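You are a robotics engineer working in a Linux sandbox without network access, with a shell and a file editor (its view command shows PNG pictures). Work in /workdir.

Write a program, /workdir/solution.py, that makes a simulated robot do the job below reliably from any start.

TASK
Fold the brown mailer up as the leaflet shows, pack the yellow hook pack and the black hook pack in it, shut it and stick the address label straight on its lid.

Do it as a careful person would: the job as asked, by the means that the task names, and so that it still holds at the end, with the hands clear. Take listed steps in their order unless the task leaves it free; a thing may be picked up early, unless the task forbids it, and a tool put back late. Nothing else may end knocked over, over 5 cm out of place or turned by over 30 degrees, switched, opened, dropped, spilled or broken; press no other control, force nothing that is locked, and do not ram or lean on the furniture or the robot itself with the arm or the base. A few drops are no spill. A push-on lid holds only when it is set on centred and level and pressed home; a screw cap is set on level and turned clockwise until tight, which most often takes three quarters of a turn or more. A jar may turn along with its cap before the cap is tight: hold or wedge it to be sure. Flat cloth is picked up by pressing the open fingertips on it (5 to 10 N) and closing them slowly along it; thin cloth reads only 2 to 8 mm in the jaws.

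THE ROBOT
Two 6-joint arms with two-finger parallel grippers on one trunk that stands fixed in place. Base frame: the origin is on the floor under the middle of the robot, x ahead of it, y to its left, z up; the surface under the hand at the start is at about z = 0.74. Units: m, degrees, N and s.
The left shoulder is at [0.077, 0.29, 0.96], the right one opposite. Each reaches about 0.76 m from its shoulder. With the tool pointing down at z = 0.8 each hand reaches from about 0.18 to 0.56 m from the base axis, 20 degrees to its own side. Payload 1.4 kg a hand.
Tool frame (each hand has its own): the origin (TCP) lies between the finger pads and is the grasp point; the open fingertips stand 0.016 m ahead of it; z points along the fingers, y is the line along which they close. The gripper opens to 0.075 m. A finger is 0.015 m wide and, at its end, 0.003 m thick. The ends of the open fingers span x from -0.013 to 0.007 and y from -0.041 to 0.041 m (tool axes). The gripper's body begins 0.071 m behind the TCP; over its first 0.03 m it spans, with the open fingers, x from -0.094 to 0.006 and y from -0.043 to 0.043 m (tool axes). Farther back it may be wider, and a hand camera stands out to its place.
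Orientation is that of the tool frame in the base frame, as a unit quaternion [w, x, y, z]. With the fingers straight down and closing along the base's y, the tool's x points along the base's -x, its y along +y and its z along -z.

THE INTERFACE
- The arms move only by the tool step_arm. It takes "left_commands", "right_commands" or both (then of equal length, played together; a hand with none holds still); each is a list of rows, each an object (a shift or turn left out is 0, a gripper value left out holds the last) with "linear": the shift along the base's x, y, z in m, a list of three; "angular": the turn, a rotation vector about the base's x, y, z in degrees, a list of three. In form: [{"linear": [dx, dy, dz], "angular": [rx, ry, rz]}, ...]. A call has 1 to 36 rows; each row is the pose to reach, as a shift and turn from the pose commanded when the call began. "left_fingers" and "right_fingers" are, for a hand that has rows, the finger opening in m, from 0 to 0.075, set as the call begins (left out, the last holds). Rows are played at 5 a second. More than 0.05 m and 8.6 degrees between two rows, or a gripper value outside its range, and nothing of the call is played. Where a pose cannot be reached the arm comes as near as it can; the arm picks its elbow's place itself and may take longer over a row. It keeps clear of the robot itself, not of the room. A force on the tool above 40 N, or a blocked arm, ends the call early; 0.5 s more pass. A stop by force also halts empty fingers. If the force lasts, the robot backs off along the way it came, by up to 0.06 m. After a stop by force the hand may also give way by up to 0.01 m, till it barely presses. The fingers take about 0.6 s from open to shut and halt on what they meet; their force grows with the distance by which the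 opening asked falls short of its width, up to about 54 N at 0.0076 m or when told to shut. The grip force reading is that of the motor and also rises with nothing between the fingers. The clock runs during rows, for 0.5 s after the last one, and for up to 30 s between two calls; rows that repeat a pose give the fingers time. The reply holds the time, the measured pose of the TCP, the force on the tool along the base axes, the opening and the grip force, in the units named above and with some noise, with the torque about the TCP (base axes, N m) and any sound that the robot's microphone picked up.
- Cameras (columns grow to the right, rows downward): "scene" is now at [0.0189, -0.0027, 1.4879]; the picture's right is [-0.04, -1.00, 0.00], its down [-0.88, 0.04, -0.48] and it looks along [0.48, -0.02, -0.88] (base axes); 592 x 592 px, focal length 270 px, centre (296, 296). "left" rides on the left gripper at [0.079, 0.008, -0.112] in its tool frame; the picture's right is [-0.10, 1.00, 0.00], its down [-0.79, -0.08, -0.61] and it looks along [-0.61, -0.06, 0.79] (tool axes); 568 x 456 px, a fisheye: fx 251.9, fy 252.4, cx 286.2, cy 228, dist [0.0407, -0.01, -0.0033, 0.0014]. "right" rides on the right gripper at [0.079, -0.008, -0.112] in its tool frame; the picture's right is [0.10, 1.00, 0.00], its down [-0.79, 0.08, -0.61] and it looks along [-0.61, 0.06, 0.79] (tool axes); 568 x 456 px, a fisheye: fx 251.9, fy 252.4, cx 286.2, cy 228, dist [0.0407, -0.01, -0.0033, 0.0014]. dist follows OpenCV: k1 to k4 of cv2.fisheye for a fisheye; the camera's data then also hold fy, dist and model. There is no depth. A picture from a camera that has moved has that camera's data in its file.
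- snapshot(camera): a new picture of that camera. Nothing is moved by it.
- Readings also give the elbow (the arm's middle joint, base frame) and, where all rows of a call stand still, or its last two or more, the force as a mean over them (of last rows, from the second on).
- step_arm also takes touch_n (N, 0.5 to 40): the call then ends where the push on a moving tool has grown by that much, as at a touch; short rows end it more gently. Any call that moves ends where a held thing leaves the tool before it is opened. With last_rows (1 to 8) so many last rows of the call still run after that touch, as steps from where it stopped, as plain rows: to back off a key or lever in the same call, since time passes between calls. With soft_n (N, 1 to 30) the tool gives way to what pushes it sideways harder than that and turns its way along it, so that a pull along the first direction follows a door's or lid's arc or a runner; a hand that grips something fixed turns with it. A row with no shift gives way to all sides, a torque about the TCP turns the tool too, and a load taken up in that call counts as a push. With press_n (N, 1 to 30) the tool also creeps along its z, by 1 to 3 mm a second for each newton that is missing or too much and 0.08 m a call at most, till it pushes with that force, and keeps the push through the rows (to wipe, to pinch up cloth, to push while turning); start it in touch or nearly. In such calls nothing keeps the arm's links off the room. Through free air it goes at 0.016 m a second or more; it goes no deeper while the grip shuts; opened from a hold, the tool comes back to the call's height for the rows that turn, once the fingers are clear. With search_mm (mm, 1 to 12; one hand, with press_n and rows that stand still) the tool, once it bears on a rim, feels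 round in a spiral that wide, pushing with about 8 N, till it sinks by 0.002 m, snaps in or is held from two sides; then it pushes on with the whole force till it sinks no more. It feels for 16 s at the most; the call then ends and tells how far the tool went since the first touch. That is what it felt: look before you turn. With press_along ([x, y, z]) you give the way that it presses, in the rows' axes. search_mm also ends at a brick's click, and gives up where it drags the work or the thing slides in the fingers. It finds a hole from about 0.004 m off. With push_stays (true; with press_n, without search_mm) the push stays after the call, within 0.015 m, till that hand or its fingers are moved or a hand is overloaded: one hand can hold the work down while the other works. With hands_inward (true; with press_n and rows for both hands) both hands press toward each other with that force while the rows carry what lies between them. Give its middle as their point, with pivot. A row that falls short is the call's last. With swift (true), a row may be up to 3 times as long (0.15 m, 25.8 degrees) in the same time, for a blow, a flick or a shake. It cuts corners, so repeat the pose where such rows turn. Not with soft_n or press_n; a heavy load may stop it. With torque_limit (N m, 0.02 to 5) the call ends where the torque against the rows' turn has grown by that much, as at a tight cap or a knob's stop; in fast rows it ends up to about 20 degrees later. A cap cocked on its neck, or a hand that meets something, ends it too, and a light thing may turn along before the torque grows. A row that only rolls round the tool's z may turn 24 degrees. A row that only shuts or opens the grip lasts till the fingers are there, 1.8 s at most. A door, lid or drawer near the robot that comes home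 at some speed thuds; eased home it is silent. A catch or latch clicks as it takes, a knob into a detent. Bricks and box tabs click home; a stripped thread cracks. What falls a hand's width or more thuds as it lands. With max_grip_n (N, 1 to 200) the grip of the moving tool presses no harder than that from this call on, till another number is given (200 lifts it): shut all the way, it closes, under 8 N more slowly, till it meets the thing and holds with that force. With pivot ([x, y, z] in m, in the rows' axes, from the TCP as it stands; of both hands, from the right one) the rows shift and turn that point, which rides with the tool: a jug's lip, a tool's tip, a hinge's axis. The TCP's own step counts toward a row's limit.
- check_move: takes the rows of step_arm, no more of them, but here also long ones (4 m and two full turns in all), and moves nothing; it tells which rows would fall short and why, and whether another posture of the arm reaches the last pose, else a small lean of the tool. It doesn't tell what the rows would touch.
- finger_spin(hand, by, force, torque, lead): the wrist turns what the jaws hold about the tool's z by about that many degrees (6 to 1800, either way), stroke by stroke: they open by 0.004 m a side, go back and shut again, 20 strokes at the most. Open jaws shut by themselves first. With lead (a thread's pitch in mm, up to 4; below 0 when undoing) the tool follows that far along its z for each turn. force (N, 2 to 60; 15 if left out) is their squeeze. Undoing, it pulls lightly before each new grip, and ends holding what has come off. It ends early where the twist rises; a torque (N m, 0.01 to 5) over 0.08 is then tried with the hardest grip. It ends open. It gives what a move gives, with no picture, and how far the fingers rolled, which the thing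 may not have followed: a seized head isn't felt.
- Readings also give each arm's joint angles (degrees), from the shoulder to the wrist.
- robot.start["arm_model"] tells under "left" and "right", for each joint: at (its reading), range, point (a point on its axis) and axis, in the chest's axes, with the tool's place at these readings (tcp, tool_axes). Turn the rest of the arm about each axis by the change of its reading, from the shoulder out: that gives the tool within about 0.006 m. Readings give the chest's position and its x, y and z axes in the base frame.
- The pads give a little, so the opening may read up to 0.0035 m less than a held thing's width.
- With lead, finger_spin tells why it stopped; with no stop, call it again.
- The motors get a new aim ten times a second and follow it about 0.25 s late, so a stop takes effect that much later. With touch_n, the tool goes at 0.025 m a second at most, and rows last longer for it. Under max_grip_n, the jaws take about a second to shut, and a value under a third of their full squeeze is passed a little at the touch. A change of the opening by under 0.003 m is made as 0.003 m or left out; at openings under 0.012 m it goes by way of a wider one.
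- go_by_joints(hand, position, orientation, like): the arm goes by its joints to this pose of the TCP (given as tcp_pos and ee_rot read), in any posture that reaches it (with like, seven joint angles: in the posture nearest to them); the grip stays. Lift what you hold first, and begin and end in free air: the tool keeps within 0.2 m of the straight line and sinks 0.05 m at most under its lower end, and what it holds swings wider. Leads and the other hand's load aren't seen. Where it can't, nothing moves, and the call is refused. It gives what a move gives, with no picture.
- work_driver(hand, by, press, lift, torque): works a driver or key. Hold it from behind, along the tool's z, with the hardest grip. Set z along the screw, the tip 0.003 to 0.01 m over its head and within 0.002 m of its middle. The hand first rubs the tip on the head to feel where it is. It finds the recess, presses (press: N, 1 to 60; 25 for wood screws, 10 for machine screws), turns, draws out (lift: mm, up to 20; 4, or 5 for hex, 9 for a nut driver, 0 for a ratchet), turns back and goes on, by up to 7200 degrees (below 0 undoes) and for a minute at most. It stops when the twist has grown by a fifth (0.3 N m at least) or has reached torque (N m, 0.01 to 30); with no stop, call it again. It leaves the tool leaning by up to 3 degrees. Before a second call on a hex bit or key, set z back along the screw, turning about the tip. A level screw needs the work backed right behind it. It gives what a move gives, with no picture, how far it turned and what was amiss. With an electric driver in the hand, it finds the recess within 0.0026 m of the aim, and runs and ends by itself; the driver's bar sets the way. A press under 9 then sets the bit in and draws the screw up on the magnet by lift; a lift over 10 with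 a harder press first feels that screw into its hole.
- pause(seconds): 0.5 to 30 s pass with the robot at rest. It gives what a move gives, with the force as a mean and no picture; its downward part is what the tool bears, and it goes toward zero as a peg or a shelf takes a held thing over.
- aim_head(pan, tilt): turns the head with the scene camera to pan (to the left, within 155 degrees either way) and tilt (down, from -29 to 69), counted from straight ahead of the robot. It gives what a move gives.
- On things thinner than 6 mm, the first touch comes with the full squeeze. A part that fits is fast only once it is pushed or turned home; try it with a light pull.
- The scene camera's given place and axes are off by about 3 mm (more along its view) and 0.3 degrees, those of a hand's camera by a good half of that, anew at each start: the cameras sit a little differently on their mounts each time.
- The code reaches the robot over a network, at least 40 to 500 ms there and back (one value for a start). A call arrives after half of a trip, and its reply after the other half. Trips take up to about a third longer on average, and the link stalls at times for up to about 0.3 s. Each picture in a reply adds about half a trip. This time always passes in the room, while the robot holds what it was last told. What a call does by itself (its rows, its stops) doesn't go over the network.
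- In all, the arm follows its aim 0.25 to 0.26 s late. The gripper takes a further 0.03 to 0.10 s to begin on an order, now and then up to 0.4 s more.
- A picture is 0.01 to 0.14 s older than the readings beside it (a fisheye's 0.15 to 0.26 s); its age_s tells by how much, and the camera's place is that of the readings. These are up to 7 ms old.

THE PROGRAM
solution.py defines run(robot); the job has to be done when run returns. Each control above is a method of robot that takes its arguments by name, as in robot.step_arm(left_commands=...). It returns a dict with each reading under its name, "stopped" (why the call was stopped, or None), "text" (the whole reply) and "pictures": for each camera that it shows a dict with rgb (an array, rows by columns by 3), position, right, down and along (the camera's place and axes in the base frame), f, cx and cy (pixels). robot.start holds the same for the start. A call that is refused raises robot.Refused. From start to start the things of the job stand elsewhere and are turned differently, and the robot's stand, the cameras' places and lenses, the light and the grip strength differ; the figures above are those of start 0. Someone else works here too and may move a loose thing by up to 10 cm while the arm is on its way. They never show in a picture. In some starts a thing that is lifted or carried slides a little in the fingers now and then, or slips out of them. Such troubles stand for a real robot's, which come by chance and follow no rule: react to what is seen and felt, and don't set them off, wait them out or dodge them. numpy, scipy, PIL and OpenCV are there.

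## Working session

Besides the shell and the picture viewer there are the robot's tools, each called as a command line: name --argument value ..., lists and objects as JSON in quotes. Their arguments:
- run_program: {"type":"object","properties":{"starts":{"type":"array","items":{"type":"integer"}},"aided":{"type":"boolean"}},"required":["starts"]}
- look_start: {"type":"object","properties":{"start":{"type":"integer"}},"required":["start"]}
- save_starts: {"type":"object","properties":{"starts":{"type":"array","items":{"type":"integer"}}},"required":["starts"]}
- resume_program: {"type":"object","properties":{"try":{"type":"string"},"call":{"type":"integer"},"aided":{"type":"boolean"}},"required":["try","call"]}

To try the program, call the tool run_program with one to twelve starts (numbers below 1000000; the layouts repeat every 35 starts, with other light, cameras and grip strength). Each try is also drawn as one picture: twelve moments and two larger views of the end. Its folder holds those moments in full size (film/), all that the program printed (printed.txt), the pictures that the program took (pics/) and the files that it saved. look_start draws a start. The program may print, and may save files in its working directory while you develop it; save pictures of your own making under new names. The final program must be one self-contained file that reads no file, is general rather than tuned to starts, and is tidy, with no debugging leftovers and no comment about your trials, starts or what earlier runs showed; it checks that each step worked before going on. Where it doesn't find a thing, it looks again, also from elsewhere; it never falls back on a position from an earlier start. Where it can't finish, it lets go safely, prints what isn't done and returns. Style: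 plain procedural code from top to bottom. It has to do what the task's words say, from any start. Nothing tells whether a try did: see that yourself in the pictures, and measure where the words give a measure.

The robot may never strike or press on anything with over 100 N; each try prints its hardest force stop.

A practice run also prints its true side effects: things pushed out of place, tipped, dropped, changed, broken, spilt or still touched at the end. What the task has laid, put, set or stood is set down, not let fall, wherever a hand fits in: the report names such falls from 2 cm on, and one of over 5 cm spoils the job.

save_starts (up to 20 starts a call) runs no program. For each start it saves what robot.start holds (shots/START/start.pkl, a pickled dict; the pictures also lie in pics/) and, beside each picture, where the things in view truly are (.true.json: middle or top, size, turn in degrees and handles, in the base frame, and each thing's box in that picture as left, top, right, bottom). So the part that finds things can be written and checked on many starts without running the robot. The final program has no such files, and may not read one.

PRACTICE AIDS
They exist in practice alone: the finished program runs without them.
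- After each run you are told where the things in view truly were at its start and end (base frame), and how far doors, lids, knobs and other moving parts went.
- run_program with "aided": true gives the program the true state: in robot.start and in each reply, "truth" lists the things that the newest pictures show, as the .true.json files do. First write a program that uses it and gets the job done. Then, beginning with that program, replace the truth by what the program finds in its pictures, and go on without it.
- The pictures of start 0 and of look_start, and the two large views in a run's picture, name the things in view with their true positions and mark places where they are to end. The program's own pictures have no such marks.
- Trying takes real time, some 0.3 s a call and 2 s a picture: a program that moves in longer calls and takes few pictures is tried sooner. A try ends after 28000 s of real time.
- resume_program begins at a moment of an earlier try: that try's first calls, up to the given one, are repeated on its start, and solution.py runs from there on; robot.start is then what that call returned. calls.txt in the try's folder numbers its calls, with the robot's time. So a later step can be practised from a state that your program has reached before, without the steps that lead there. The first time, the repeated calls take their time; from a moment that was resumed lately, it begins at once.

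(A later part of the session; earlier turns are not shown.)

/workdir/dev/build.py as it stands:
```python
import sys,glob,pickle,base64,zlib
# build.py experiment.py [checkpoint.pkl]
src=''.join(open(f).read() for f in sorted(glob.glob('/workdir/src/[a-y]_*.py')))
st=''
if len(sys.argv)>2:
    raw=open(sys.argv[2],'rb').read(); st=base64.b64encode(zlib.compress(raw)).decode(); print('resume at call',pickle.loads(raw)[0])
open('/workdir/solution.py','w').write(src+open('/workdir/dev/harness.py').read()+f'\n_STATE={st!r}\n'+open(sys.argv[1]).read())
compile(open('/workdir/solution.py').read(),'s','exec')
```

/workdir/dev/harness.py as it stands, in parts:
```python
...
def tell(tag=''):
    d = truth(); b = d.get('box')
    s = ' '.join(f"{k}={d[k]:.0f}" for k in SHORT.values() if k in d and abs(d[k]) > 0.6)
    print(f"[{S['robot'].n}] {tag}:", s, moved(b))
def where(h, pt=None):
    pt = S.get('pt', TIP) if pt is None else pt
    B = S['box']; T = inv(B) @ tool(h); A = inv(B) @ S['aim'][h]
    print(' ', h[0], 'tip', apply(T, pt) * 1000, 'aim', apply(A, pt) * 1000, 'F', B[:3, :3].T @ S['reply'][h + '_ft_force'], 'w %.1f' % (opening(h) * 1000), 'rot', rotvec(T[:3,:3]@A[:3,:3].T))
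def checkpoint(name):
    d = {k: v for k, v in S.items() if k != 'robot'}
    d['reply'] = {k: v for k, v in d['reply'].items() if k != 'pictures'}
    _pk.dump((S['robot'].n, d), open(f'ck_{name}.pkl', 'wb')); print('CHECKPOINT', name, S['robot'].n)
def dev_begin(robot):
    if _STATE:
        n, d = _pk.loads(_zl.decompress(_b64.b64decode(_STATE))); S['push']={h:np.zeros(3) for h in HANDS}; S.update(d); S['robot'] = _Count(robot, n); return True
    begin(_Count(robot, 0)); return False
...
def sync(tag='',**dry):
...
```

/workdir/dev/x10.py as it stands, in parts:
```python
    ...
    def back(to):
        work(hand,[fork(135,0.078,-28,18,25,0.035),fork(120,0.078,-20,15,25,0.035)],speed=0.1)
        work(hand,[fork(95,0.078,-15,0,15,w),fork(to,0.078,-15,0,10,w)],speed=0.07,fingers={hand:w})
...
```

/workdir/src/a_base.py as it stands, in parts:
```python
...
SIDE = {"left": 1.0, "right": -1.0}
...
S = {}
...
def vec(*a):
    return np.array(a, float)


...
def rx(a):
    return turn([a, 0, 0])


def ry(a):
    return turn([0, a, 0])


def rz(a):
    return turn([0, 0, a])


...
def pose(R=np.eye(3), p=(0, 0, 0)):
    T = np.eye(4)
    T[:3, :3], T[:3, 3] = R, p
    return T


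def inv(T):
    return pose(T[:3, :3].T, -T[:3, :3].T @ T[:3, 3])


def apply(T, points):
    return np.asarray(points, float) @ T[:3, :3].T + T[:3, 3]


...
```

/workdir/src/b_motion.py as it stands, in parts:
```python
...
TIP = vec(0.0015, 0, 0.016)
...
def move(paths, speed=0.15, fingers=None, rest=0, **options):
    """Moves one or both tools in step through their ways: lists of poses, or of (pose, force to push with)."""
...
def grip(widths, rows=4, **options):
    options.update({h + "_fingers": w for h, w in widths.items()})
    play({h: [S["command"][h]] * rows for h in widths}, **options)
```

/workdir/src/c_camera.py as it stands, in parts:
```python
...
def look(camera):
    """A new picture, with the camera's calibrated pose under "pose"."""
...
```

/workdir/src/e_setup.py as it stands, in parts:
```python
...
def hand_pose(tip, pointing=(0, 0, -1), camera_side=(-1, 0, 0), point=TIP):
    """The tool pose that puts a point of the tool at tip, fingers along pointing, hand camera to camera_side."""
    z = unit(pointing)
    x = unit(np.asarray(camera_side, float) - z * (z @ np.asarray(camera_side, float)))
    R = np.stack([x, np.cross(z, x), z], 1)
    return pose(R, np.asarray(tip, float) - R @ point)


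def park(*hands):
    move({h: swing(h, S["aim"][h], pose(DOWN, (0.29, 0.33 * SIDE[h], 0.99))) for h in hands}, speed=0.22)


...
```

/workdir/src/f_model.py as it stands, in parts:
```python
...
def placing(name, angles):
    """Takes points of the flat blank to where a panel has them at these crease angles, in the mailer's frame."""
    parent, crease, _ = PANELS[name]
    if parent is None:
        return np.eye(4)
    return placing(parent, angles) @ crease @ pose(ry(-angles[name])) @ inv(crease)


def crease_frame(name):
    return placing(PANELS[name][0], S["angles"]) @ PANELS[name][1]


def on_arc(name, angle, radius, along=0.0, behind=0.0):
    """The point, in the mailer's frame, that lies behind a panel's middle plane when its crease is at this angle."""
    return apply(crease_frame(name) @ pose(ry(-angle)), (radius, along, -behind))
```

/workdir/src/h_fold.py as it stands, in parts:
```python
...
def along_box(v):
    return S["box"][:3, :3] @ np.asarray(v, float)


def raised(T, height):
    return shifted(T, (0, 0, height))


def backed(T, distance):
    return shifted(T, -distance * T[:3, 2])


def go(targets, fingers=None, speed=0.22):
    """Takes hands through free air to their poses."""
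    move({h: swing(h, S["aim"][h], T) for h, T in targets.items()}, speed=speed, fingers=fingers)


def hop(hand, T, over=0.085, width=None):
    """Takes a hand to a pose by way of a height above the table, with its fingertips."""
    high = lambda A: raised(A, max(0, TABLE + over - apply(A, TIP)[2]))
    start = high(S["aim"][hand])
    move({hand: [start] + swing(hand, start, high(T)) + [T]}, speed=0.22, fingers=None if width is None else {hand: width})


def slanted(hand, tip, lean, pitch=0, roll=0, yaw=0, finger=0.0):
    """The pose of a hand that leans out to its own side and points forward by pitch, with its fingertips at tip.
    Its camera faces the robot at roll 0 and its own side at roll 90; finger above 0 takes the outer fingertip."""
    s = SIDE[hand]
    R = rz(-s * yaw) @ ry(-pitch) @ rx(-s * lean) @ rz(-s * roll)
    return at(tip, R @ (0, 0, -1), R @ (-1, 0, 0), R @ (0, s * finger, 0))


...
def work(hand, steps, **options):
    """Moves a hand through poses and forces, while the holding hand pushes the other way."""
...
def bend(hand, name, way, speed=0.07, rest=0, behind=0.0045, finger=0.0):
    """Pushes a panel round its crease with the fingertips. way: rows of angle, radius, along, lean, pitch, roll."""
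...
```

```bash
cd /workdir && cat > src/i_walls.py <<'EOF'


def fork(hand, angle, beta, delta, lag, width, radius=0.078, v=0.066):
    """The pose in which open jaws straddle the lid's root from the side, the rear finger at the back wall's angle."""
    s = SIDE[hand]
    R = rz(s * beta) @ rx(-s * delta) @ ry(lag)
    R = hand_pose((0, 0, 0), R @ (0, -s, 0), R @ (-1, 0, 0))[:3, :3]
    S["pt"] = point = vec(0.007, -np.sign(R[2, 1]) * width / 2, 0.016)
    return S["box"] @ crease_frame("back") @ pose(ry(-angle)) @ pose(R, vec(radius, s * v, -0.0015) - R @ point)


def hold_front_wall(hand):
    """Pinches the front wall, stands it upright and holds the mailer down by it."""
    at_angle = lambda a: slanted(hand, on_arc("front", a, 0.032, -0.042 * SIDE[hand]), 35, 90 - a, 90)
    angle = S["angles"]["front"]
    hop(hand, backed(at_angle(angle), 0.05), width=0.035, over=0.1)
    move({hand: at_angle(angle)}, speed=0.1)
    grip({hand: 0})
    move({hand: [(at_angle((angle + 88) / 2), (0, 0, -3)), (at_angle(88), (0, 0, -5)), (at_angle(88), (0, 0, -8))]}, speed=0.08)
    S["hold"] = hand, at_angle(88), 8


def release(width=0.03, back=0.06):
    hand, T, _ = S.pop("hold")
    move({hand: T})
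    grip({hand: width}, 2)
    move({hand: backed(T, back)})


def fold_back_ear(hand):
    s, name = SIDE[hand], hand + " back ear"
    along, r = -s * 0.073, 0.042
    hop(hand, slanted(hand, on_arc(name, -10, 0.07, along, 0.012), 55, 10, 0), width=0)
    work(hand, [slanted(hand, on_arc(name, -10, r, along, 0.012), 55, 10, 0)])
    bend(hand, name, [(0, r, along, 55, 12, 0), (30, r, along, 55, 30, -15), (60, r, along, 38, 42, -20), (90, r, along, 35, 44, -20),
                      (115, r, along, 33, 42, 20), (135, r, along, 30, 28, 75), (158, r, along, 35, 24, 90)], rest=4)
    work(hand, [S["aim"][hand], slanted(hand, on_arc(name, 120, 0.055, along - s * 0.02, 0.005), 35, 30, 90),
                slanted(hand, (-0.01, s * 0.09, 0.085), 40, 20, 90)])


def fold_front_ear(hand):
    s, name = SIDE[hand], hand + " front ear"
    along, r, start = s * 0.1, 0.04, S["angles"][name] - 12
    hop(hand, slanted(hand, on_arc(name, start, r, along, 0.0045), 50, 15, 90), width=0)
    bend(hand, name, [(start, r, along, 50, 15, 90), (75, r, along, 50, 15, 90), (100, r, along, 50, 0, 90),
                      (125, r, along, 45, -10, 90), (152, r, along, 40, -10, 90)], rest=4)
    work(hand, [slanted(hand, on_arc(name, 110, 0.045, along, 0.005), 45, 0, 90), slanted(hand, (-0.01, s * 0.1, 0.09), 45, 10, 90)])


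def right_back_wall(hand):
    """Brings the back wall upright again; its crease is slack toward the back."""
    go({hand: backed(fork(hand, 58, -15, 0, 10, 0.05), 0.075)}, {hand: 0.05})
    work(hand, [fork(hand, 58, -15, 0, 10, 0.05)])
    work(hand, [fork(hand, 95, -15, 0, 25, 0.05)], rest=3)
    work(hand, [fork(hand, 72, -15, 0, 10, 0.05), backed(fork(hand, 72, -15, 0, 10, 0.05), 0.08)])


def roll_side(hand):
    """Lifts a side flap, rolls it over the ears and presses its tabs home. Tells whether they clicked."""
    s = SIDE[hand]
    holder, held, force = S["hold"]

    def step(outer, top, inner, r, u, push, *attitude, width=0.0):
        angles = {**S["angles"], hand + " outer": outer, hand + " top": top, hand + " inner": inner}
        point = apply(placing(hand + " inner", angles), (u, s * (0.1561 + r), -0.0025))
        return slanted(hand, point, *attitude, finger=-width / 2), push * along_box(rx(s * (outer + top + inner))[:, 2])

    under = lambda v: slanted(hand, (-0.03, s * v, 0.007), 35, 35, 0)
    hop(hand, raised(under(0.235), 0.02), width=0)
    edge = S["box"] @ pose(p=(0, -s * 0.088, 0))
    move({holder: [(held, (0, 0, -2)), edge @ pose(rx(s * 11)) @ inv(edge) @ held]}, speed=0.08, rest=1); tell('tilted')
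    move({hand: [raised(under(0.215), 0.008), under(0.19)]}, speed=0.1)
    move({holder: [held, (held, (0, 0, -force))]}, speed=0.08); tell('down')
    work(hand, [step(15, 2, 2, 0.038, -0.028, 0.2, 42, 35, 0), step(35, 8, 6, 0.038, -0.025, 0.4, 55, 30, 0),
                step(50, 11, 9, 0.04, -0.02, 0.5, 62, 25, 0)], speed=0.08); tell(50)
    work(hand, [step(60, 14, 11, 0.04, -0.015, 0.6, 62, 25, 0, width=0.06), step(75, 18, 14, 0.04, -0.015, 0.6, 62, 25, 0, width=0.06),
                step(90, 22, 18, 0.04, -0.015, 0.8, 60, 25, 0, width=0.06), step(90, 35, 30, 0.04, -0.015, 1, 45, 25, 0, width=0.06),
                step(90, 48, 42, 0.04, -0.015, 1.2, 34, 25, 0, width=0.06)], speed=0.07, fingers={hand: 0.06}); where(hand); tell('flat')
    work(hand, [step(90, 65, 60, 0.035, 0, 1.5, 21, 35, 0, width=0.046)], speed=0.05, fingers={hand: 0.046})
    work(hand, [step(90, 76, 76, 0.038, 0.015, 0.5, 6, 46, 0, width=0.028)], speed=0.05, fingers={hand: 0.028}); where(hand); tell(158)
    astride = lambda z, v=0.085: slanted(hand, (0.026, s * v, z), 0, 52, 0)
    work(hand, [astride(0.026, 0.078)], speed=0.05)
    work(hand, [astride(0.026)], speed=0.05, fingers={hand: 0}, rest=6, max_grip_n=30); where(hand); tell('pinch')
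    work(hand, [astride(0.026)], fingers={hand: 0}, rest=2, max_grip_n=6)
    for push in (8, 13, 18):
        work(hand, [(astride(0.023), (0, 0, -push))], rest=2); where(hand); tell(push)
        clicked = "click" in S["reply"]["text"]
        if clicked:
            break
    work(hand, [astride(0.026)])
    work(hand, [astride(0.026)], fingers={hand: 0.035}, rest=2, max_grip_n=200)
    work(hand, [backed(astride(0.026), 0.03), raised(backed(astride(0.026), 0.03), 0.06)])
    return clicked
EOF
cat > dev/x13.py <<'EOF'
def run(robot):
    dev_begin(robot); robot=S['robot']; S['angles'].update({'back':88,'left outer':90,'left top':90,'left inner':90})
    release(); sync(); go({'right':slanted('right',(-0.02,-0.13,0.11),45,15,45)})
    hold_front_wall('left'); where('left',TIP); sync('held')
    fold_back_ear('right'); sync('back ear',rbe=85)
    fold_front_ear('right'); sync('front ear',rfe=85)
    print(roll_side('right')); sync('rolled',ro=90,rt=90,ri=90)
    release(); park('left','right'); look('scene'); sync('parked')
    checkpoint('e')
EOF
python3 dev/build.py dev/x13.py runs/051_start0/ck_d.pkl && python3 dev/dry.py
```

```text
resume at call 137
dry okrun:871>roll_side:793>work:595 return move(paths, **options) -> plate -6
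```

```bash
cd /workdir; ls; ls src dev; wc -l src/*.py dev/*.py
```

```text
dev
pics
runs
shots
solution.py
src
start0
dev:
att.py
build.py
cal0.pkl
cal7.pkl
cam.py
col.py
col2.py
dry.py
errmodel.py
fitcal.py
fric.py
harness.py
k0.py
k1.py
lib.py
m.png
m0.png
m1.png
m2.png
plans.py
show.py
spheres.pkl
stiff.py
t_blank.py
tab.py
x1.py
x10.py
x11.py
x12.py
x13.py
x2.py
x3.py
x4.py
x5.py
x5_walls.py
x6.py
x7.py
x8.py
x9.py
x_cal.py

src:
a_base.py
b_motion.py
c_camera.py
d_blank.py
e_setup.py
f_model.py
h_fold.py
i_walls.py
  115 src/a_base.py
  164 src/b_motion.py
   46 src/c_camera.py
  119 src/d_blank.py
   29 src/e_setup.py
   50 src/f_model.py
  184 src/h_fold.py
   93 src/i_walls.py
   66 dev/att.py
    8 dev/build.py
   37 dev/cam.py
   32 dev/col.py
   31 dev/col2.py
   73 dev/dry.py
   26 dev/errmodel.py
   55 dev/fitcal.py
   13 dev/fric.py
   62 dev/harness.py
   25 dev/k0.py
   12 dev/k1.py
   14 dev/lib.py
   13 dev/plans.py
   19 dev/show.py
   16 dev/stiff.py
    7 dev/t_blank.py
   15 dev/tab.py
   24 dev/x1.py
   31 dev/x10.py
   52 dev/x11.py
   34 dev/x12.py
    9 dev/x13.py
   32 dev/x2.py
   16 dev/x3.py
   21 dev/x4.py
   24 dev/x5.py
   49 dev/x5_walls.py
   14 dev/x6.py
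   37 dev/x7.py
   22 dev/x8.py
   27 dev/x9.py
   35 dev/x_cal.py
 1751 total
```

```bash
cd /workdir; cat src/a_base.py src/b_motion.py src/c_camera.py
```

```text
import cv2
import numpy as np
from scipy.optimize import least_squares
from scipy.spatial.transform import Rotation

HANDS = ("left", "right")
SIDE = {"left": 1.0, "right": -1.0}
TABLE = 0.74
S = {}


class Failed(Exception):
    """A step that could not be done."""


# ---------------------------------------------------------------- poses

def vec(*a):
    return np.array(a, float)


def unit(v):
    return np.asarray(v, float) / np.linalg.norm(v)


def turn(rotvec_deg):
    return Rotation.from_rotvec(np.asarray(rotvec_deg, float), degrees=True).as_matrix()


def rx(a):
    return turn([a, 0, 0])


def ry(a):
    return turn([0, a, 0])


def rz(a):
    return turn([0, 0, a])


def rotvec(R):
    return Rotation.from_matrix(R).as_rotvec(degrees=True)


def pose(R=np.eye(3), p=(0, 0, 0)):
    T = np.eye(4)
    T[:3, :3], T[:3, 3] = R, p
    return T


def inv(T):
    return pose(T[:3, :3].T, -T[:3, :3].T @ T[:3, 3])


def apply(T, points):
    return np.asarray(points, float) @ T[:3, :3].T + T[:3, 3]


def shifted(T, d):
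    return pose(T[:3, :3], T[:3, 3] + d)


def between(A, B, f):
    return pose(turn(f * rotvec(B[:3, :3] @ A[:3, :3].T)) @ A[:3, :3], A[:3, 3] + f * (B[:3, 3] - A[:3, 3]))


DOWN = ry(180)

# ---------------------------------------------------------------- the arms' geometry

LIMITS = np.array([[-148, 173], [-88, 118], [2, 175], [-88, 88], [2, 178], [-118, 118]], float)
UPPER, FORE, FORE_BEND = 0.264, np.hypot(0.245, 0.06), np.degrees(np.arctan2(0.06, 0.245))
WRIST = 0.074
WRIST_TO_TCP = vec(0.044, 0, 0.1663)


def arm_frames(hand, q):
    """Frames of the upper arm, forearm, wrist link, wrist centre and tool at the joint angles q."""
    s = SIDE[hand]
    shoulder = pose(rz(-s * q[0]), (0.06, 0.3 * s, 0.96)) @ pose(ry(q[1]), (0.02, 0, 0))
    elbow = shoulder @ pose(ry(q[2] - 90), (0, 0, UPPER))
    link = elbow @ pose(ry(q[3] - 90), (0.245, 0, 0.06))
    wrist = link @ pose(rx(s * (q[4] - 90)), (0, 0, -WRIST))
    tool = wrist @ pose(rz(s * q[5]) @ DOWN) @ pose(p=WRIST_TO_TCP)
    return shoulder, elbow, link, wrist, tool


def joints_for(hand, T):
    """Joint angles for a tool pose, and how far (degrees) they keep from their limits; below 0: out of reach."""
    s = SIDE[hand]
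    centre = T[:3, 3] - T[:3, :3] @ WRIST_TO_TCP - vec(0.06, 0.3 * s, 0.96)
    heading = np.degrees(np.arctan2(centre[1], centre[0]))
    R = rz(-heading) @ T[:3, :3] @ DOWN.T
    pitch = np.degrees(np.arctan2(R[0, 2], R[2, 2]))
    lean = np.degrees(np.arcsin(np.clip(-R[1, 2], -1, 1)))
    roll = np.degrees(np.arctan2(R[1, 0], R[1, 1]))
    x = np.hypot(centre[0], centre[1]) - 0.02 + WRIST * np.sin(np.radians(pitch))
    z = centre[2] + WRIST * np.cos(np.radians(pitch))
    cosine = (x * x + z * z - UPPER ** 2 - FORE ** 2) / (2 * UPPER * FORE)
    bend = np.arccos(np.clip(cosine, -1, 1))
    q2 = np.degrees(np.arctan2(x, z) - np.arctan2(FORE * np.sin(bend), UPPER + FORE * np.cos(bend)))
    q3 = np.degrees(bend) + FORE_BEND
    q = vec(-s * heading, q2, q3, pitch + 180 - q2 - q3, 90 + s * lean, s * roll)
    margin = min(np.min(q - LIMITS[:, 0]), np.min(LIMITS[:, 1] - q), np.degrees(bend) - 12 - 100 * max(0, cosine - 1))
    return q, margin


def read_pose(reply, hand):
    return pose(Rotation.from_quat(np.roll(reply[hand + "_ee_rot"], -1)).as_matrix(), reply[hand + "_tcp_pos"])


def read_joints(reply, hand):
    return np.delete(np.array(reply[hand + "_joint angles"], float), 2)


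# ---------------------------------------------------------------- moving

FRICTION = vec(0.2, 0.68, 0.38, 0.33, 0.34, 0.36)
STIFFNESS = np.radians([80, 80, 80, 10, 10, 10]) / 1.17
TIP = vec(0.0015, 0, 0.016)


def small(x):
    return pose(turn(x[:3]), np.asarray(x[3:6]) / 1000)


def true_pose(hand, q, error=None):
    """Where the tool really is at the read joint angles q, by the arm's calibration."""
    x = S["error"][hand] if error is None else error
    foot = pose(p=(0.06, 0.3 * SIDE[hand], 0.96))
    sag = np.zeros(6)
    frames = arm_frames(hand, q)
    weight = np.cross(frames[3][:3, 2], [0, 0, 1])
    sag[3], sag[4] = x[18] * weight @ frames[2][:3, 1], x[19] * SIDE[hand] * weight @ frames[2][:3, 0]
    return foot @ small(x[6:12]) @ inv(foot) @ arm_frames(hand, q + x[:6] + sag)[4] @ small(x[12:18])


def motor_joints(hand, T):
    """The joint readings at which the tool really is at T, and their margin to the limits."""
    M = T
    for _ in range(5):
        q, margin = joints_for(hand, M)
        now = true_pose(hand, q)
        M = arm_frames(hand, q)[4]
        M = pose(T[:3, :3] @ now[:3, :3].T @ M[:3, :3], M[:3, 3] + T[:3, 3] - now[:3, 3])
    return joints_for(hand, M)


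def wind_up(hand, q, force):
    """How far (degrees) the soft joints must be aimed past q for the fingertips to push with this force."""
    if not np.any(force):
        return np.zeros(6)
    tips = [apply(arm_frames(hand, q + step)[4], TIP) for step in np.vstack([np.zeros(6), 0.01 * np.eye(6)])]
    return (tips[1:] - tips[0]) @ force / np.radians(0.01) / STIFFNESS


def tool(hand):
    """The tool's pose. A part of the joints' give under a push does not show in their readings."""
    q = joints_for(hand, read_pose(S["reply"], hand))[0]
    return true_pose(hand, q - 0.145 * wind_up(hand, q, S["push"][hand]))


def opening(hand):
    return S["reply"][hand + "_gripper_width"]


def begin(robot):
    S.update(robot=robot, reply=robot.start, error={h: np.zeros(20) for h in HANDS})
    S["command"] = {h: read_pose(robot.start, h) for h in HANDS}
    S["aim"] = dict(S["command"])
    S["lag"] = {h: np.zeros(6) for h in HANDS}
    S["push"] = {h: np.zeros(3) for h in HANDS}
    S["mount"] = {h: inv(S["command"][h]) @ camera_pose(robot.start["pictures"][h]) for h in HANDS}


def play(commands, **options):
    """Sends motor poses, row by row, and keeps track of what is commanded."""
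    for hand, poses in commands.items():
        C = S["command"][hand]
        options[hand + "_commands"] = [{"linear": (T[:3, 3] - C[:3, 3]).tolist(),
                                        "angular": rotvec(T[:3, :3] @ C[:3, :3].T).tolist()} for T in poses]
    reply = S["reply"] = S["robot"].step_arm(**options)
    for hand, poses in commands.items():
        S["command"][hand] = poses[-1]
        if reply["stopped"] or hand + " hand out of reach" in reply["text"]:
            S["command"][hand] = read_pose(reply, hand)
            S["lag"][hand], S["push"][hand] = np.zeros(6), np.zeros(3)
            S["aim"][hand] = tool(hand)
    return reply["stopped"]


def move(paths, speed=0.15, fingers=None, rest=0, **options):
    """Moves one or both tools in step through their ways: lists of poses, or of (pose, force to push with)."""
    ways = {}
    for hand, path in paths.items():
        steps = [step if isinstance(step, tuple) else (step, np.zeros(3)) for step in (path if isinstance(path, list) else [path])]
        ways[hand] = [(S["aim"][hand], S["push"][hand])] + [(T, np.asarray(force, float)) for T, force in steps]
    legs = max(len(way) for way in ways.values())
    ways = {h: way + [way[-1]] * (legs - len(way)) for h, way in ways.items()}
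    spin = min(36, 15 + 200 * speed)
    times = [0]
    for i in range(legs - 1):
        times.append(times[-1] + 1e-4 + max(max(
            np.linalg.norm(way[i + 1][0][:3, 3] - way[i][0][:3, 3]) / speed,
            np.linalg.norm(rotvec(way[i + 1][0][:3, :3] @ way[i][0][:3, :3].T)) / spin,
            np.linalg.norm((way[i + 1][1] - way[i][1]) * [3, 3, 1]) / 20) for way in ways.values()))
    marks = [0]
    for b in times[1:]:
        if b - marks[-1] >= 0.15 or b == times[-1]:
            marks += list(np.linspace(marks[-1], b, 1 + int(np.ceil((b - marks[-1]) / 0.2)))[1:])
    rows = {h: [] for h in ways}
    for hand, way in ways.items():
        before = motor_joints(hand, way[0][0])[0]
        for f in np.interp(marks[1:], times, range(legs)):
            i = min(int(f), legs - 2)
            (A, a), (B, b) = way[i:i + 2]
            q, margin = motor_joints(hand, between(A, B, f - i))
            if margin < -8:
                raise Failed(f"the {hand} arm cannot reach its pose")
            S["lag"][hand] = np.clip(S["lag"][hand] + 4 * (q - before), -FRICTION, FRICTION)
            before = q
            q = q + S["lag"][hand] + wind_up(hand, q, a + (f - i) * (b - a))
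            rows[hand].append(arm_frames(hand, np.clip(q, LIMITS[:, 0] + 1, LIMITS[:, 1] - 1))[4])
        rows[hand] += [rows[hand][-1]] * rest
        S["aim"][hand], S["push"][hand] = way[-1]
    rows = thin_out(rows)
    options.update({h + "_fingers": w for h, w in (fingers or {}).items()})
    for i in range(0, len(next(iter(rows.values()))), 36):
        stopped = play({h: r[i:i + 36] for h, r in rows.items()}, **options)
        if stopped:
            return stopped
    return None


def swing(hand, A, B):
    """A way from pose A to pose B through free air that the joints can follow: a list of poses."""
    straight = [between(A, B, f) for f in np.linspace(0, 1, 9)[1:]]
    a, b = motor_joints(hand, A)[0], motor_joints(hand, B)[0]
    if all(motor_joints(hand, T)[1] > 0 for T in straight[:-1]) and abs(a[5] - b[5]) < 150:
        return straight
    way = [true_pose(hand, a + f * (b - a)) for f in np.linspace(0, 1, 9)[1:-1]]
    return [shifted(T, [0, 0, max(0, U[2, 3] - T[2, 3])]) for T, U in zip(way, straight)] + [B]


def thin_out(rows):
    """Puts in rows where a step would be longer than the robot takes."""
    out = {h: [S["command"][h]] for h in rows}
    for i in range(len(next(iter(rows.values())))):
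        n = 1 + int(max(max(np.linalg.norm(r[i][:3, 3] - out[h][-1][:3, 3]) / 0.048,
                            np.linalg.norm(rotvec(r[i][:3, :3] @ out[h][-1][:3, :3].T)) / 8.4) for h, r in rows.items()))
        for h, r in rows.items():
            out[h] += [between(out[h][-1], r[i], k / n) for k in range(1, n + 1)]
    return {h: r[1:] for h, r in out.items()}


def settle(*hands, within=0.001):
    """Takes out what friction has left between aim and place."""
    for _ in range(2):
        rows = {}
        for hand in hands:
            if np.linalg.norm(tool(hand)[:3, 3] - S["aim"][hand][:3, 3]) > within:
                aim = motor_joints(hand, S["aim"][hand])[0]
                now = joints_for(hand, read_pose(S["reply"], hand))[0]
                lead = joints_for(hand, S["command"][hand])[0] - now
                off = aim - now
                lead = np.where(np.abs(off) < 0.08, lead, np.where(lead * off > 0, lead, 0.7 * FRICTION * np.sign(off)))
                S["lag"][hand] = np.clip(lead, -1.6 * FRICTION, 1.6 * FRICTION)
                q = np.clip(aim + S["lag"][hand], LIMITS[:, 0] + 1, LIMITS[:, 1] - 1)
                rows[hand] = [arm_frames(hand, q)[4]] * 2
        if not rows:
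            return
        play(thin_out(rows))


def grip(widths, rows=4, **options):
    options.update({h + "_fingers": w for h, w in widths.items()})
    play({h: [S["command"][h]] * rows for h in widths}, **options)


# ---------------------------------------------------------------- cameras

def camera_pose(picture):
    u, _, vt = np.linalg.svd(np.stack([picture["right"], picture["down"], picture["along"]], 1))
    return pose(u @ vt, picture["position"])


def look(camera):
    """A new picture, with the camera's calibrated pose under "pose"."""
    picture = dict(S["robot"].snapshot(camera=camera)["pictures"][camera])
    picture["camera"] = camera
    if camera == "scene":
        picture["pose"] = camera_pose(picture) @ S.get("head error", np.eye(4))
    else:
        picture["joints"] = joints_for(camera, camera_pose(picture) @ inv(S["mount"][camera]))[0]
        picture["pose"] = true_pose(camera, picture["joints"]) @ S["mount"][camera]
    picture["smooth"] = cv2.GaussianBlur(picture["rgb"].astype(np.float32), (0, 0), 0.7)
    return picture


def project(picture, points, camera=None):
    c = apply(inv(picture["pose"] if camera is None else camera), points)
    if "dist" not in picture:
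        return c[..., :2] / np.maximum(c[..., 2:], 1e-3) * picture["f"] + [picture["cx"], picture["cy"]]
    r = np.hypot(c[..., 0], c[..., 1]) + 1e-12
    angle = np.arctan2(r, c[..., 2])
    scale = angle * np.polyval(list(picture["dist"][::-1]) + [1], angle * angle) / r
    return c[..., :2] * scale[..., None] * [picture["f"], picture["fy"]] + [picture["cx"], picture["cy"]]


def sample(image, uv):
    uv = np.asarray(uv, np.float32)
    return cv2.remap(image, uv[..., 0], uv[..., 1], cv2.INTER_LINEAR)


def redness(rgb):
    """Above 0 on card, well below 0 on the table top, about 0 on the robot."""
    return (rgb[..., 0] - rgb[..., 1]) / (rgb.sum(-1) + 30)


def plan_view(picture, frame, xs, ys):
    """The picture as seen square onto the plane z = 0 of a frame; rows run along xs, columns along ys."""
    grid = np.stack(np.broadcast_arrays(xs[:, None], ys[None, :], 0.0), -1)
    return sample(picture["smooth"], project(picture, apply(frame, grid)))
```

```bash
cd /workdir; cat src/f_model.py src/h_fold.py
```

```text
# ---------------------------------------------------------------- the mailer's panels

def make_panels():
    """For each panel: its parent, its crease (x out along the flat panel, z up) and its outline in the flat blank."""
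    panels = {}

    def add(name, parent, origin, heading, outline):
        crease = pose(rz(heading), (origin[0] / 1000, origin[1] / 1000, CARD / 2))
        panels[name] = parent, crease, np.c_[np.array(outline, float), np.full(len(outline), 1.5)] / 1000

    def both(half):
        return half + [(x, -y) for x, y in half[::-1]]

    add("floor", None, (0, 0), 0, both([(-56.5, 88), (56.5, 88)]))
    add("front", "floor", (-56.5, 0), 180, both([(-107.5, 1), (-110.5, 7), (-117.5, 10), (-117.5, 85), (-56.5, 85)]))
    add("back", "floor", (56.5, 0), 0, both([(56.5, 85), (117.5, 85)]))
    add("lid", "back", (117.5, 0), 0, both([(117.5, 77), (227.5, 77)]))
    add("flap", "lid", (227.5, 0), 0, both([(227.5, 73), (267, 73), (278, 69), (282, 58)]))
    ear = [(60, 85), (60, 138), (101, 138), (116, 116), (116, 85)]
    for hand, s in SIDE.items():
        for name, parent, y, outline in (
                ("front ear", "front", 85, [(-x, y) for x, y in ear]), ("back ear", "back", 85, ear),
                ("wing", "lid", 77, [(119, 77), (119, 83), (130, 102), (145, 114), (168, 128), (201, 128), (219.5, 77)]),
                ("outer", "floor", 88.2, [(-57.5, 88.2), (-57.5, 149.3), (57.5, 149.3), (57.5, 88.2)]),
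                ("top", hand + " outer", 149.3, [(-52.5, 149.3), (-52.5, 156.1), (52.5, 156.1), (52.5, 149.3)]),
                ("inner", hand + " top", 156.1, [(-52.5, 156.1), (-49.5, 216), (49.5, 216), (52.5, 156.1)])):
            add(f"{hand} {name}", parent, (0, s * y), s * 90, [(x, s * y) for x, y in outline])
    return panels


PANELS = make_panels()


def placing(name, angles):
    """Takes points of the flat blank to where a panel has them at these crease angles, in the mailer's frame."""
    parent, crease, _ = PANELS[name]
    if parent is None:
        return np.eye(4)
    return placing(parent, angles) @ crease @ pose(ry(-angles[name])) @ inv(crease)


def crease_frame(name):
    return placing(PANELS[name][0], S["angles"]) @ PANELS[name][1]


def on_arc(name, angle, radius, along=0.0, behind=0.0):
    """The point, in the mailer's frame, that lies behind a panel's middle plane when its crease is at this angle."""
    return apply(crease_frame(name) @ pose(ry(-angle)), (radius, along, -behind))


# ---------------------------------------------------------------- folding

def other(hand):
    return "left" if hand == "right" else "right"


def at(tip, pointing, camera_side, finger=(0, 0, 0)):
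    """A tool pose from the mailer's frame. finger leads from between the fingertips to the one that is put at tip."""
    R = hand_pose((0, 0, 0), pointing, camera_side)[:3, :3]
    point = TIP + vec(0, np.linalg.norm(finger) * np.sign(R[:, 1] @ finger), 0)
    S["pt"] = point
    return S["box"] @ hand_pose(tip, pointing, camera_side, point)


def along_box(v):
    return S["box"][:3, :3] @ np.asarray(v, float)


def raised(T, height):
    return shifted(T, (0, 0, height))


def backed(T, distance):
    return shifted(T, -distance * T[:3, 2])


def go(targets, fingers=None, speed=0.22):
    """Takes hands through free air to their poses."""
    move({h: swing(h, S["aim"][h], T) for h, T in targets.items()}, speed=speed, fingers=fingers)


def hop(hand, T, over=0.085, width=None):
    """Takes a hand to a pose by way of a height above the table, with its fingertips."""
    high = lambda A: raised(A, max(0, TABLE + over - apply(A, TIP)[2]))
    start = high(S["aim"][hand])
    move({hand: [start] + swing(hand, start, high(T)) + [T]}, speed=0.22, fingers=None if width is None else {hand: width})


def slanted(hand, tip, lean, pitch=0, roll=0, yaw=0, finger=0.0):
    """The pose of a hand that leans out to its own side and points forward by pitch, with its fingertips at tip.
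    Its camera faces the robot at roll 0 and its own side at roll 90; finger above 0 takes the outer fingertip."""
    s = SIDE[hand]
    R = rz(-s * yaw) @ ry(-pitch) @ rx(-s * lean) @ rz(-s * roll)
    return at(tip, R @ (0, 0, -1), R @ (-1, 0, 0), R @ (0, s * finger, 0))


def hold(hand, u, v, lean=35, pitch=0, roll=0, force=23):
    """Presses the mailer onto the table with the shut fingers."""
    T = slanted(hand, (u, v, CARD), lean, pitch, roll)
    q = motor_joints(hand, T)[0]
    give = arm_frames(hand, q + wind_up(hand, q, vec(0, 0, -force)))[4] @ inv(arm_frames(hand, q)[4])
    force *= min(1, 22 / np.linalg.norm(rotvec(give[:3, :3])))
    hop(hand, raised(T, 0.025), width=0)
    move({hand: [T, (T, (0, 0, -force))]}, speed=0.08)
    S["hold"] = hand, T, force


def let_go(height=0.03):
    hand, T, _ = S.pop("hold")
    move({hand: [T, raised(T, height)]}, speed=0.12)


def work(hand, steps, **options):
    """Moves a hand through poses and forces, while the holding hand pushes the other way."""
    steps = [step if isinstance(step, tuple) else (step, np.zeros(3)) for step in steps]
    paths = {hand: steps}
    if "hold" in S:
        holder, T, force = S["hold"]
        paths[holder] = [(T, vec(-0.5 * push[0], -0.5 * push[1], -force)) for _, push in steps]
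    return move(paths, **options)


def insist(hand, limit, rounds=2, rest=2):
    """Pushes harder, up to a limit, till the fingertips are where they are aimed."""
    for _ in range(rounds):
        q = motor_joints(hand, S["aim"][hand])[0]
        tip = lambda force: apply(arm_frames(hand, q + wind_up(hand, q, force))[4], TIP)
        give = np.stack([tip(0.1 * axis) - tip(np.zeros(3)) for axis in np.eye(3)], 1) / 0.1
        error = apply(S["aim"][hand], TIP) - apply(tool(hand), TIP)
        if np.linalg.norm(error) < 0.0015:
            return
        push = S["push"][hand] + np.linalg.solve(give, error)
        work(hand, [(S["aim"][hand], push * min(1, limit / np.linalg.norm(push)))], rest=rest)


def tangent(name, angle):
    return along_box((crease_frame(name) @ pose(ry(-angle)))[:3, 2])


def outward(name, angle):
    return along_box((crease_frame(name) @ pose(ry(-angle)))[:3, 0])


def angle_at(name, point):
    """The angle at which a panel passes through a point of the base frame."""
    x, _, z = apply(inv(S["box"] @ crease_frame(name)), point)
    return (np.degrees(np.arctan2(z, x)) + 90) % 360 - 90


def feel_table(hand, T):
    """Sets the fingertip on the table at pose T, and gives how much higher than thought it lies."""
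    move({hand: [raised(T, 0.008), T, (T, (0, 0, -3))]}, speed=0.06, rest=1)
    return tool(hand)[2, 3] - T[2, 3]


def flick(hand, name, u):
    """Pushes a fingertip against a flat ear's edge and drags the edge up, so that it stays a little up."""
    edge = lambda a, r=0.053: slanted(hand, on_arc(name, a, r, -SIDE[hand] * u, 0.0015), 8, finger=0.03)
    go({hand: raised(edge(0, 0.06), 0.03)}, {hand: 0.06})
    level = feel_table(hand, edge(0, 0.06))
    start, down, inward = raised(edge(0, 0.06), level), vec(0, 0, -1.5), -5 * outward(name, 0)
    work(hand, [raised(start, 0.002), start, (start, down), (raised(edge(0), level), down + inward)], speed=0.02, rest=2)
    work(hand, [(raised(edge(0), level), inward)], rest=2)
    work(hand, [(raised(edge(a), level), 1.2 * tangent(name, a) - 5 * outward(name, a)) for a in (8, 16, 24, 32)],
         speed=0.03, rest=8)
    brief(hand,name)
    work(hand, [raised(edge(32), level), raised(edge(32, 0.065), level)], speed=0.08)
    return level


def spring(name, angle):
    """The moment (N m) with which a crease resists at this angle."""
    length = np.ptp(apply(inv(PANELS[name][1]), PANELS[name][2])[:, 1])
    return 0.014 * length * np.clip(angle - S["angles"][name], 0, 8 + 0.39 * max(angle, 0))


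def bend(hand, name, way, speed=0.07, rest=0, behind=0.0045, finger=0.0):
    """Pushes a panel round its crease with the fingertips. way: rows of angle, radius, along, lean, pitch, roll."""
    way = np.array(way, float)
    legs = [np.linspace(a, b, 1 + max(1, int(abs(b[0] - a[0]) / 12)))[1:] for a, b in zip(way, way[1:])]
    steps = []
    for angle, radius, along, *attitude in np.vstack([way[:1]] + legs):
        T = slanted(hand, on_arc(name, angle, radius, along, behind), *attitude, finger=finger)
        steps.append((T, spring(name, angle) / radius * tangent(name, angle)))
        check(hand, T, {name: angle})
    work(hand, steps, speed=speed, rest=rest)


def drag(goal, spots):
    """Presses both hands on the mailer, at spots in its own frame, and slides it to the goal pose."""
    ways = {h: [hand_pose(apply(between(S["box"], goal, f), (*spots[h], CARD)), (0, -0.4 * SIDE[h], -1), (-1, 0.6 * SIDE[h], 0))
                for f in np.linspace(0, 1, 7)] for h in HANDS}
    go({h: raised(way[0], 0.04) for h, way in ways.items()}, {h: 0 for h in HANDS})
    paths = {}
    for hand, way in ways.items():
        pull = 1.8 * (way[-1][:3, 3] - way[-2][:3, 3]) / (np.linalg.norm(way[-1][:3, 3] - way[-2][:3, 3]) + 0.001)
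        down = vec(0, 0, -8)
        paths[hand] = [way[0], (way[0], down)] + [(T, down + pull) for T in way[1:]] + [(way[-1], down), way[-1], raised(way[-1], 0.04)]
    move(paths, speed=0.08)


def lift_by_ear(hand):
    """Gets under a front ear, pinches it and lifts the front wall by it. Tells whether the ear was caught."""
    s, name = SIDE[hand], hand + " front ear"
    level = flick(hand, name, -0.08)
    under = lambda a, r, u, lean, w: raised(slanted(hand, on_arc(name, a, r, s * u, 0.0015), lean, finger=w / 2), level)
    work(hand, [raised(under(0, 0.066, 0.085, 25, 0.03), 0.015)], fingers={hand: 0.03})
    work(hand, [raised(under(0, r, 0.085, 30, 0.03), 0.0015) for r in (0.064, 0.045)], speed=0.04)
    brief(hand,name)
    work(hand, [under(20, 0.04, 0.088, 38, 0.03), under(35, 0.032, 0.094, 42, 0.03), under(48, 0.026, 0.097, 42, 0.018)], speed=0.05)
    pinch = under(48, 0.026, 0.097, 42, 0.003)
    work(hand, [pinch], fingers={hand: 0}, rest=3)
    brief(hand,name)
    caught = opening(hand) > 0.001
    if caught:
        crease = S["box"] @ crease_frame("front")
        turned = lambda a: crease @ pose(ry(-a)) @ inv(crease) @ pinch
        work(hand, [(turned(a), vec(0, 0, 2.5)) for a in (5, 15, 30, 40)], speed=0.05, rest=8)
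        work(hand, [turned(20)])
    work(hand, [S["aim"][hand]], fingers={hand: 0.02}, rest=2)
    work(hand, [backed(S["aim"][hand], 0.06)])
    return caught


def take_front_wall(hand):
    """Pinches the standing front wall from above."""
    angle = S["angles"]["front"]
    T = slanted(hand, on_arc("front", angle, 0.032, -0.03 * SIDE[hand]), 30, 90 - angle, 90)
    go({hand: backed(T, 0.055)}, {hand: 0.035})
    move({hand: T}, speed=0.1)
    grip({hand: 0})
    return T
```

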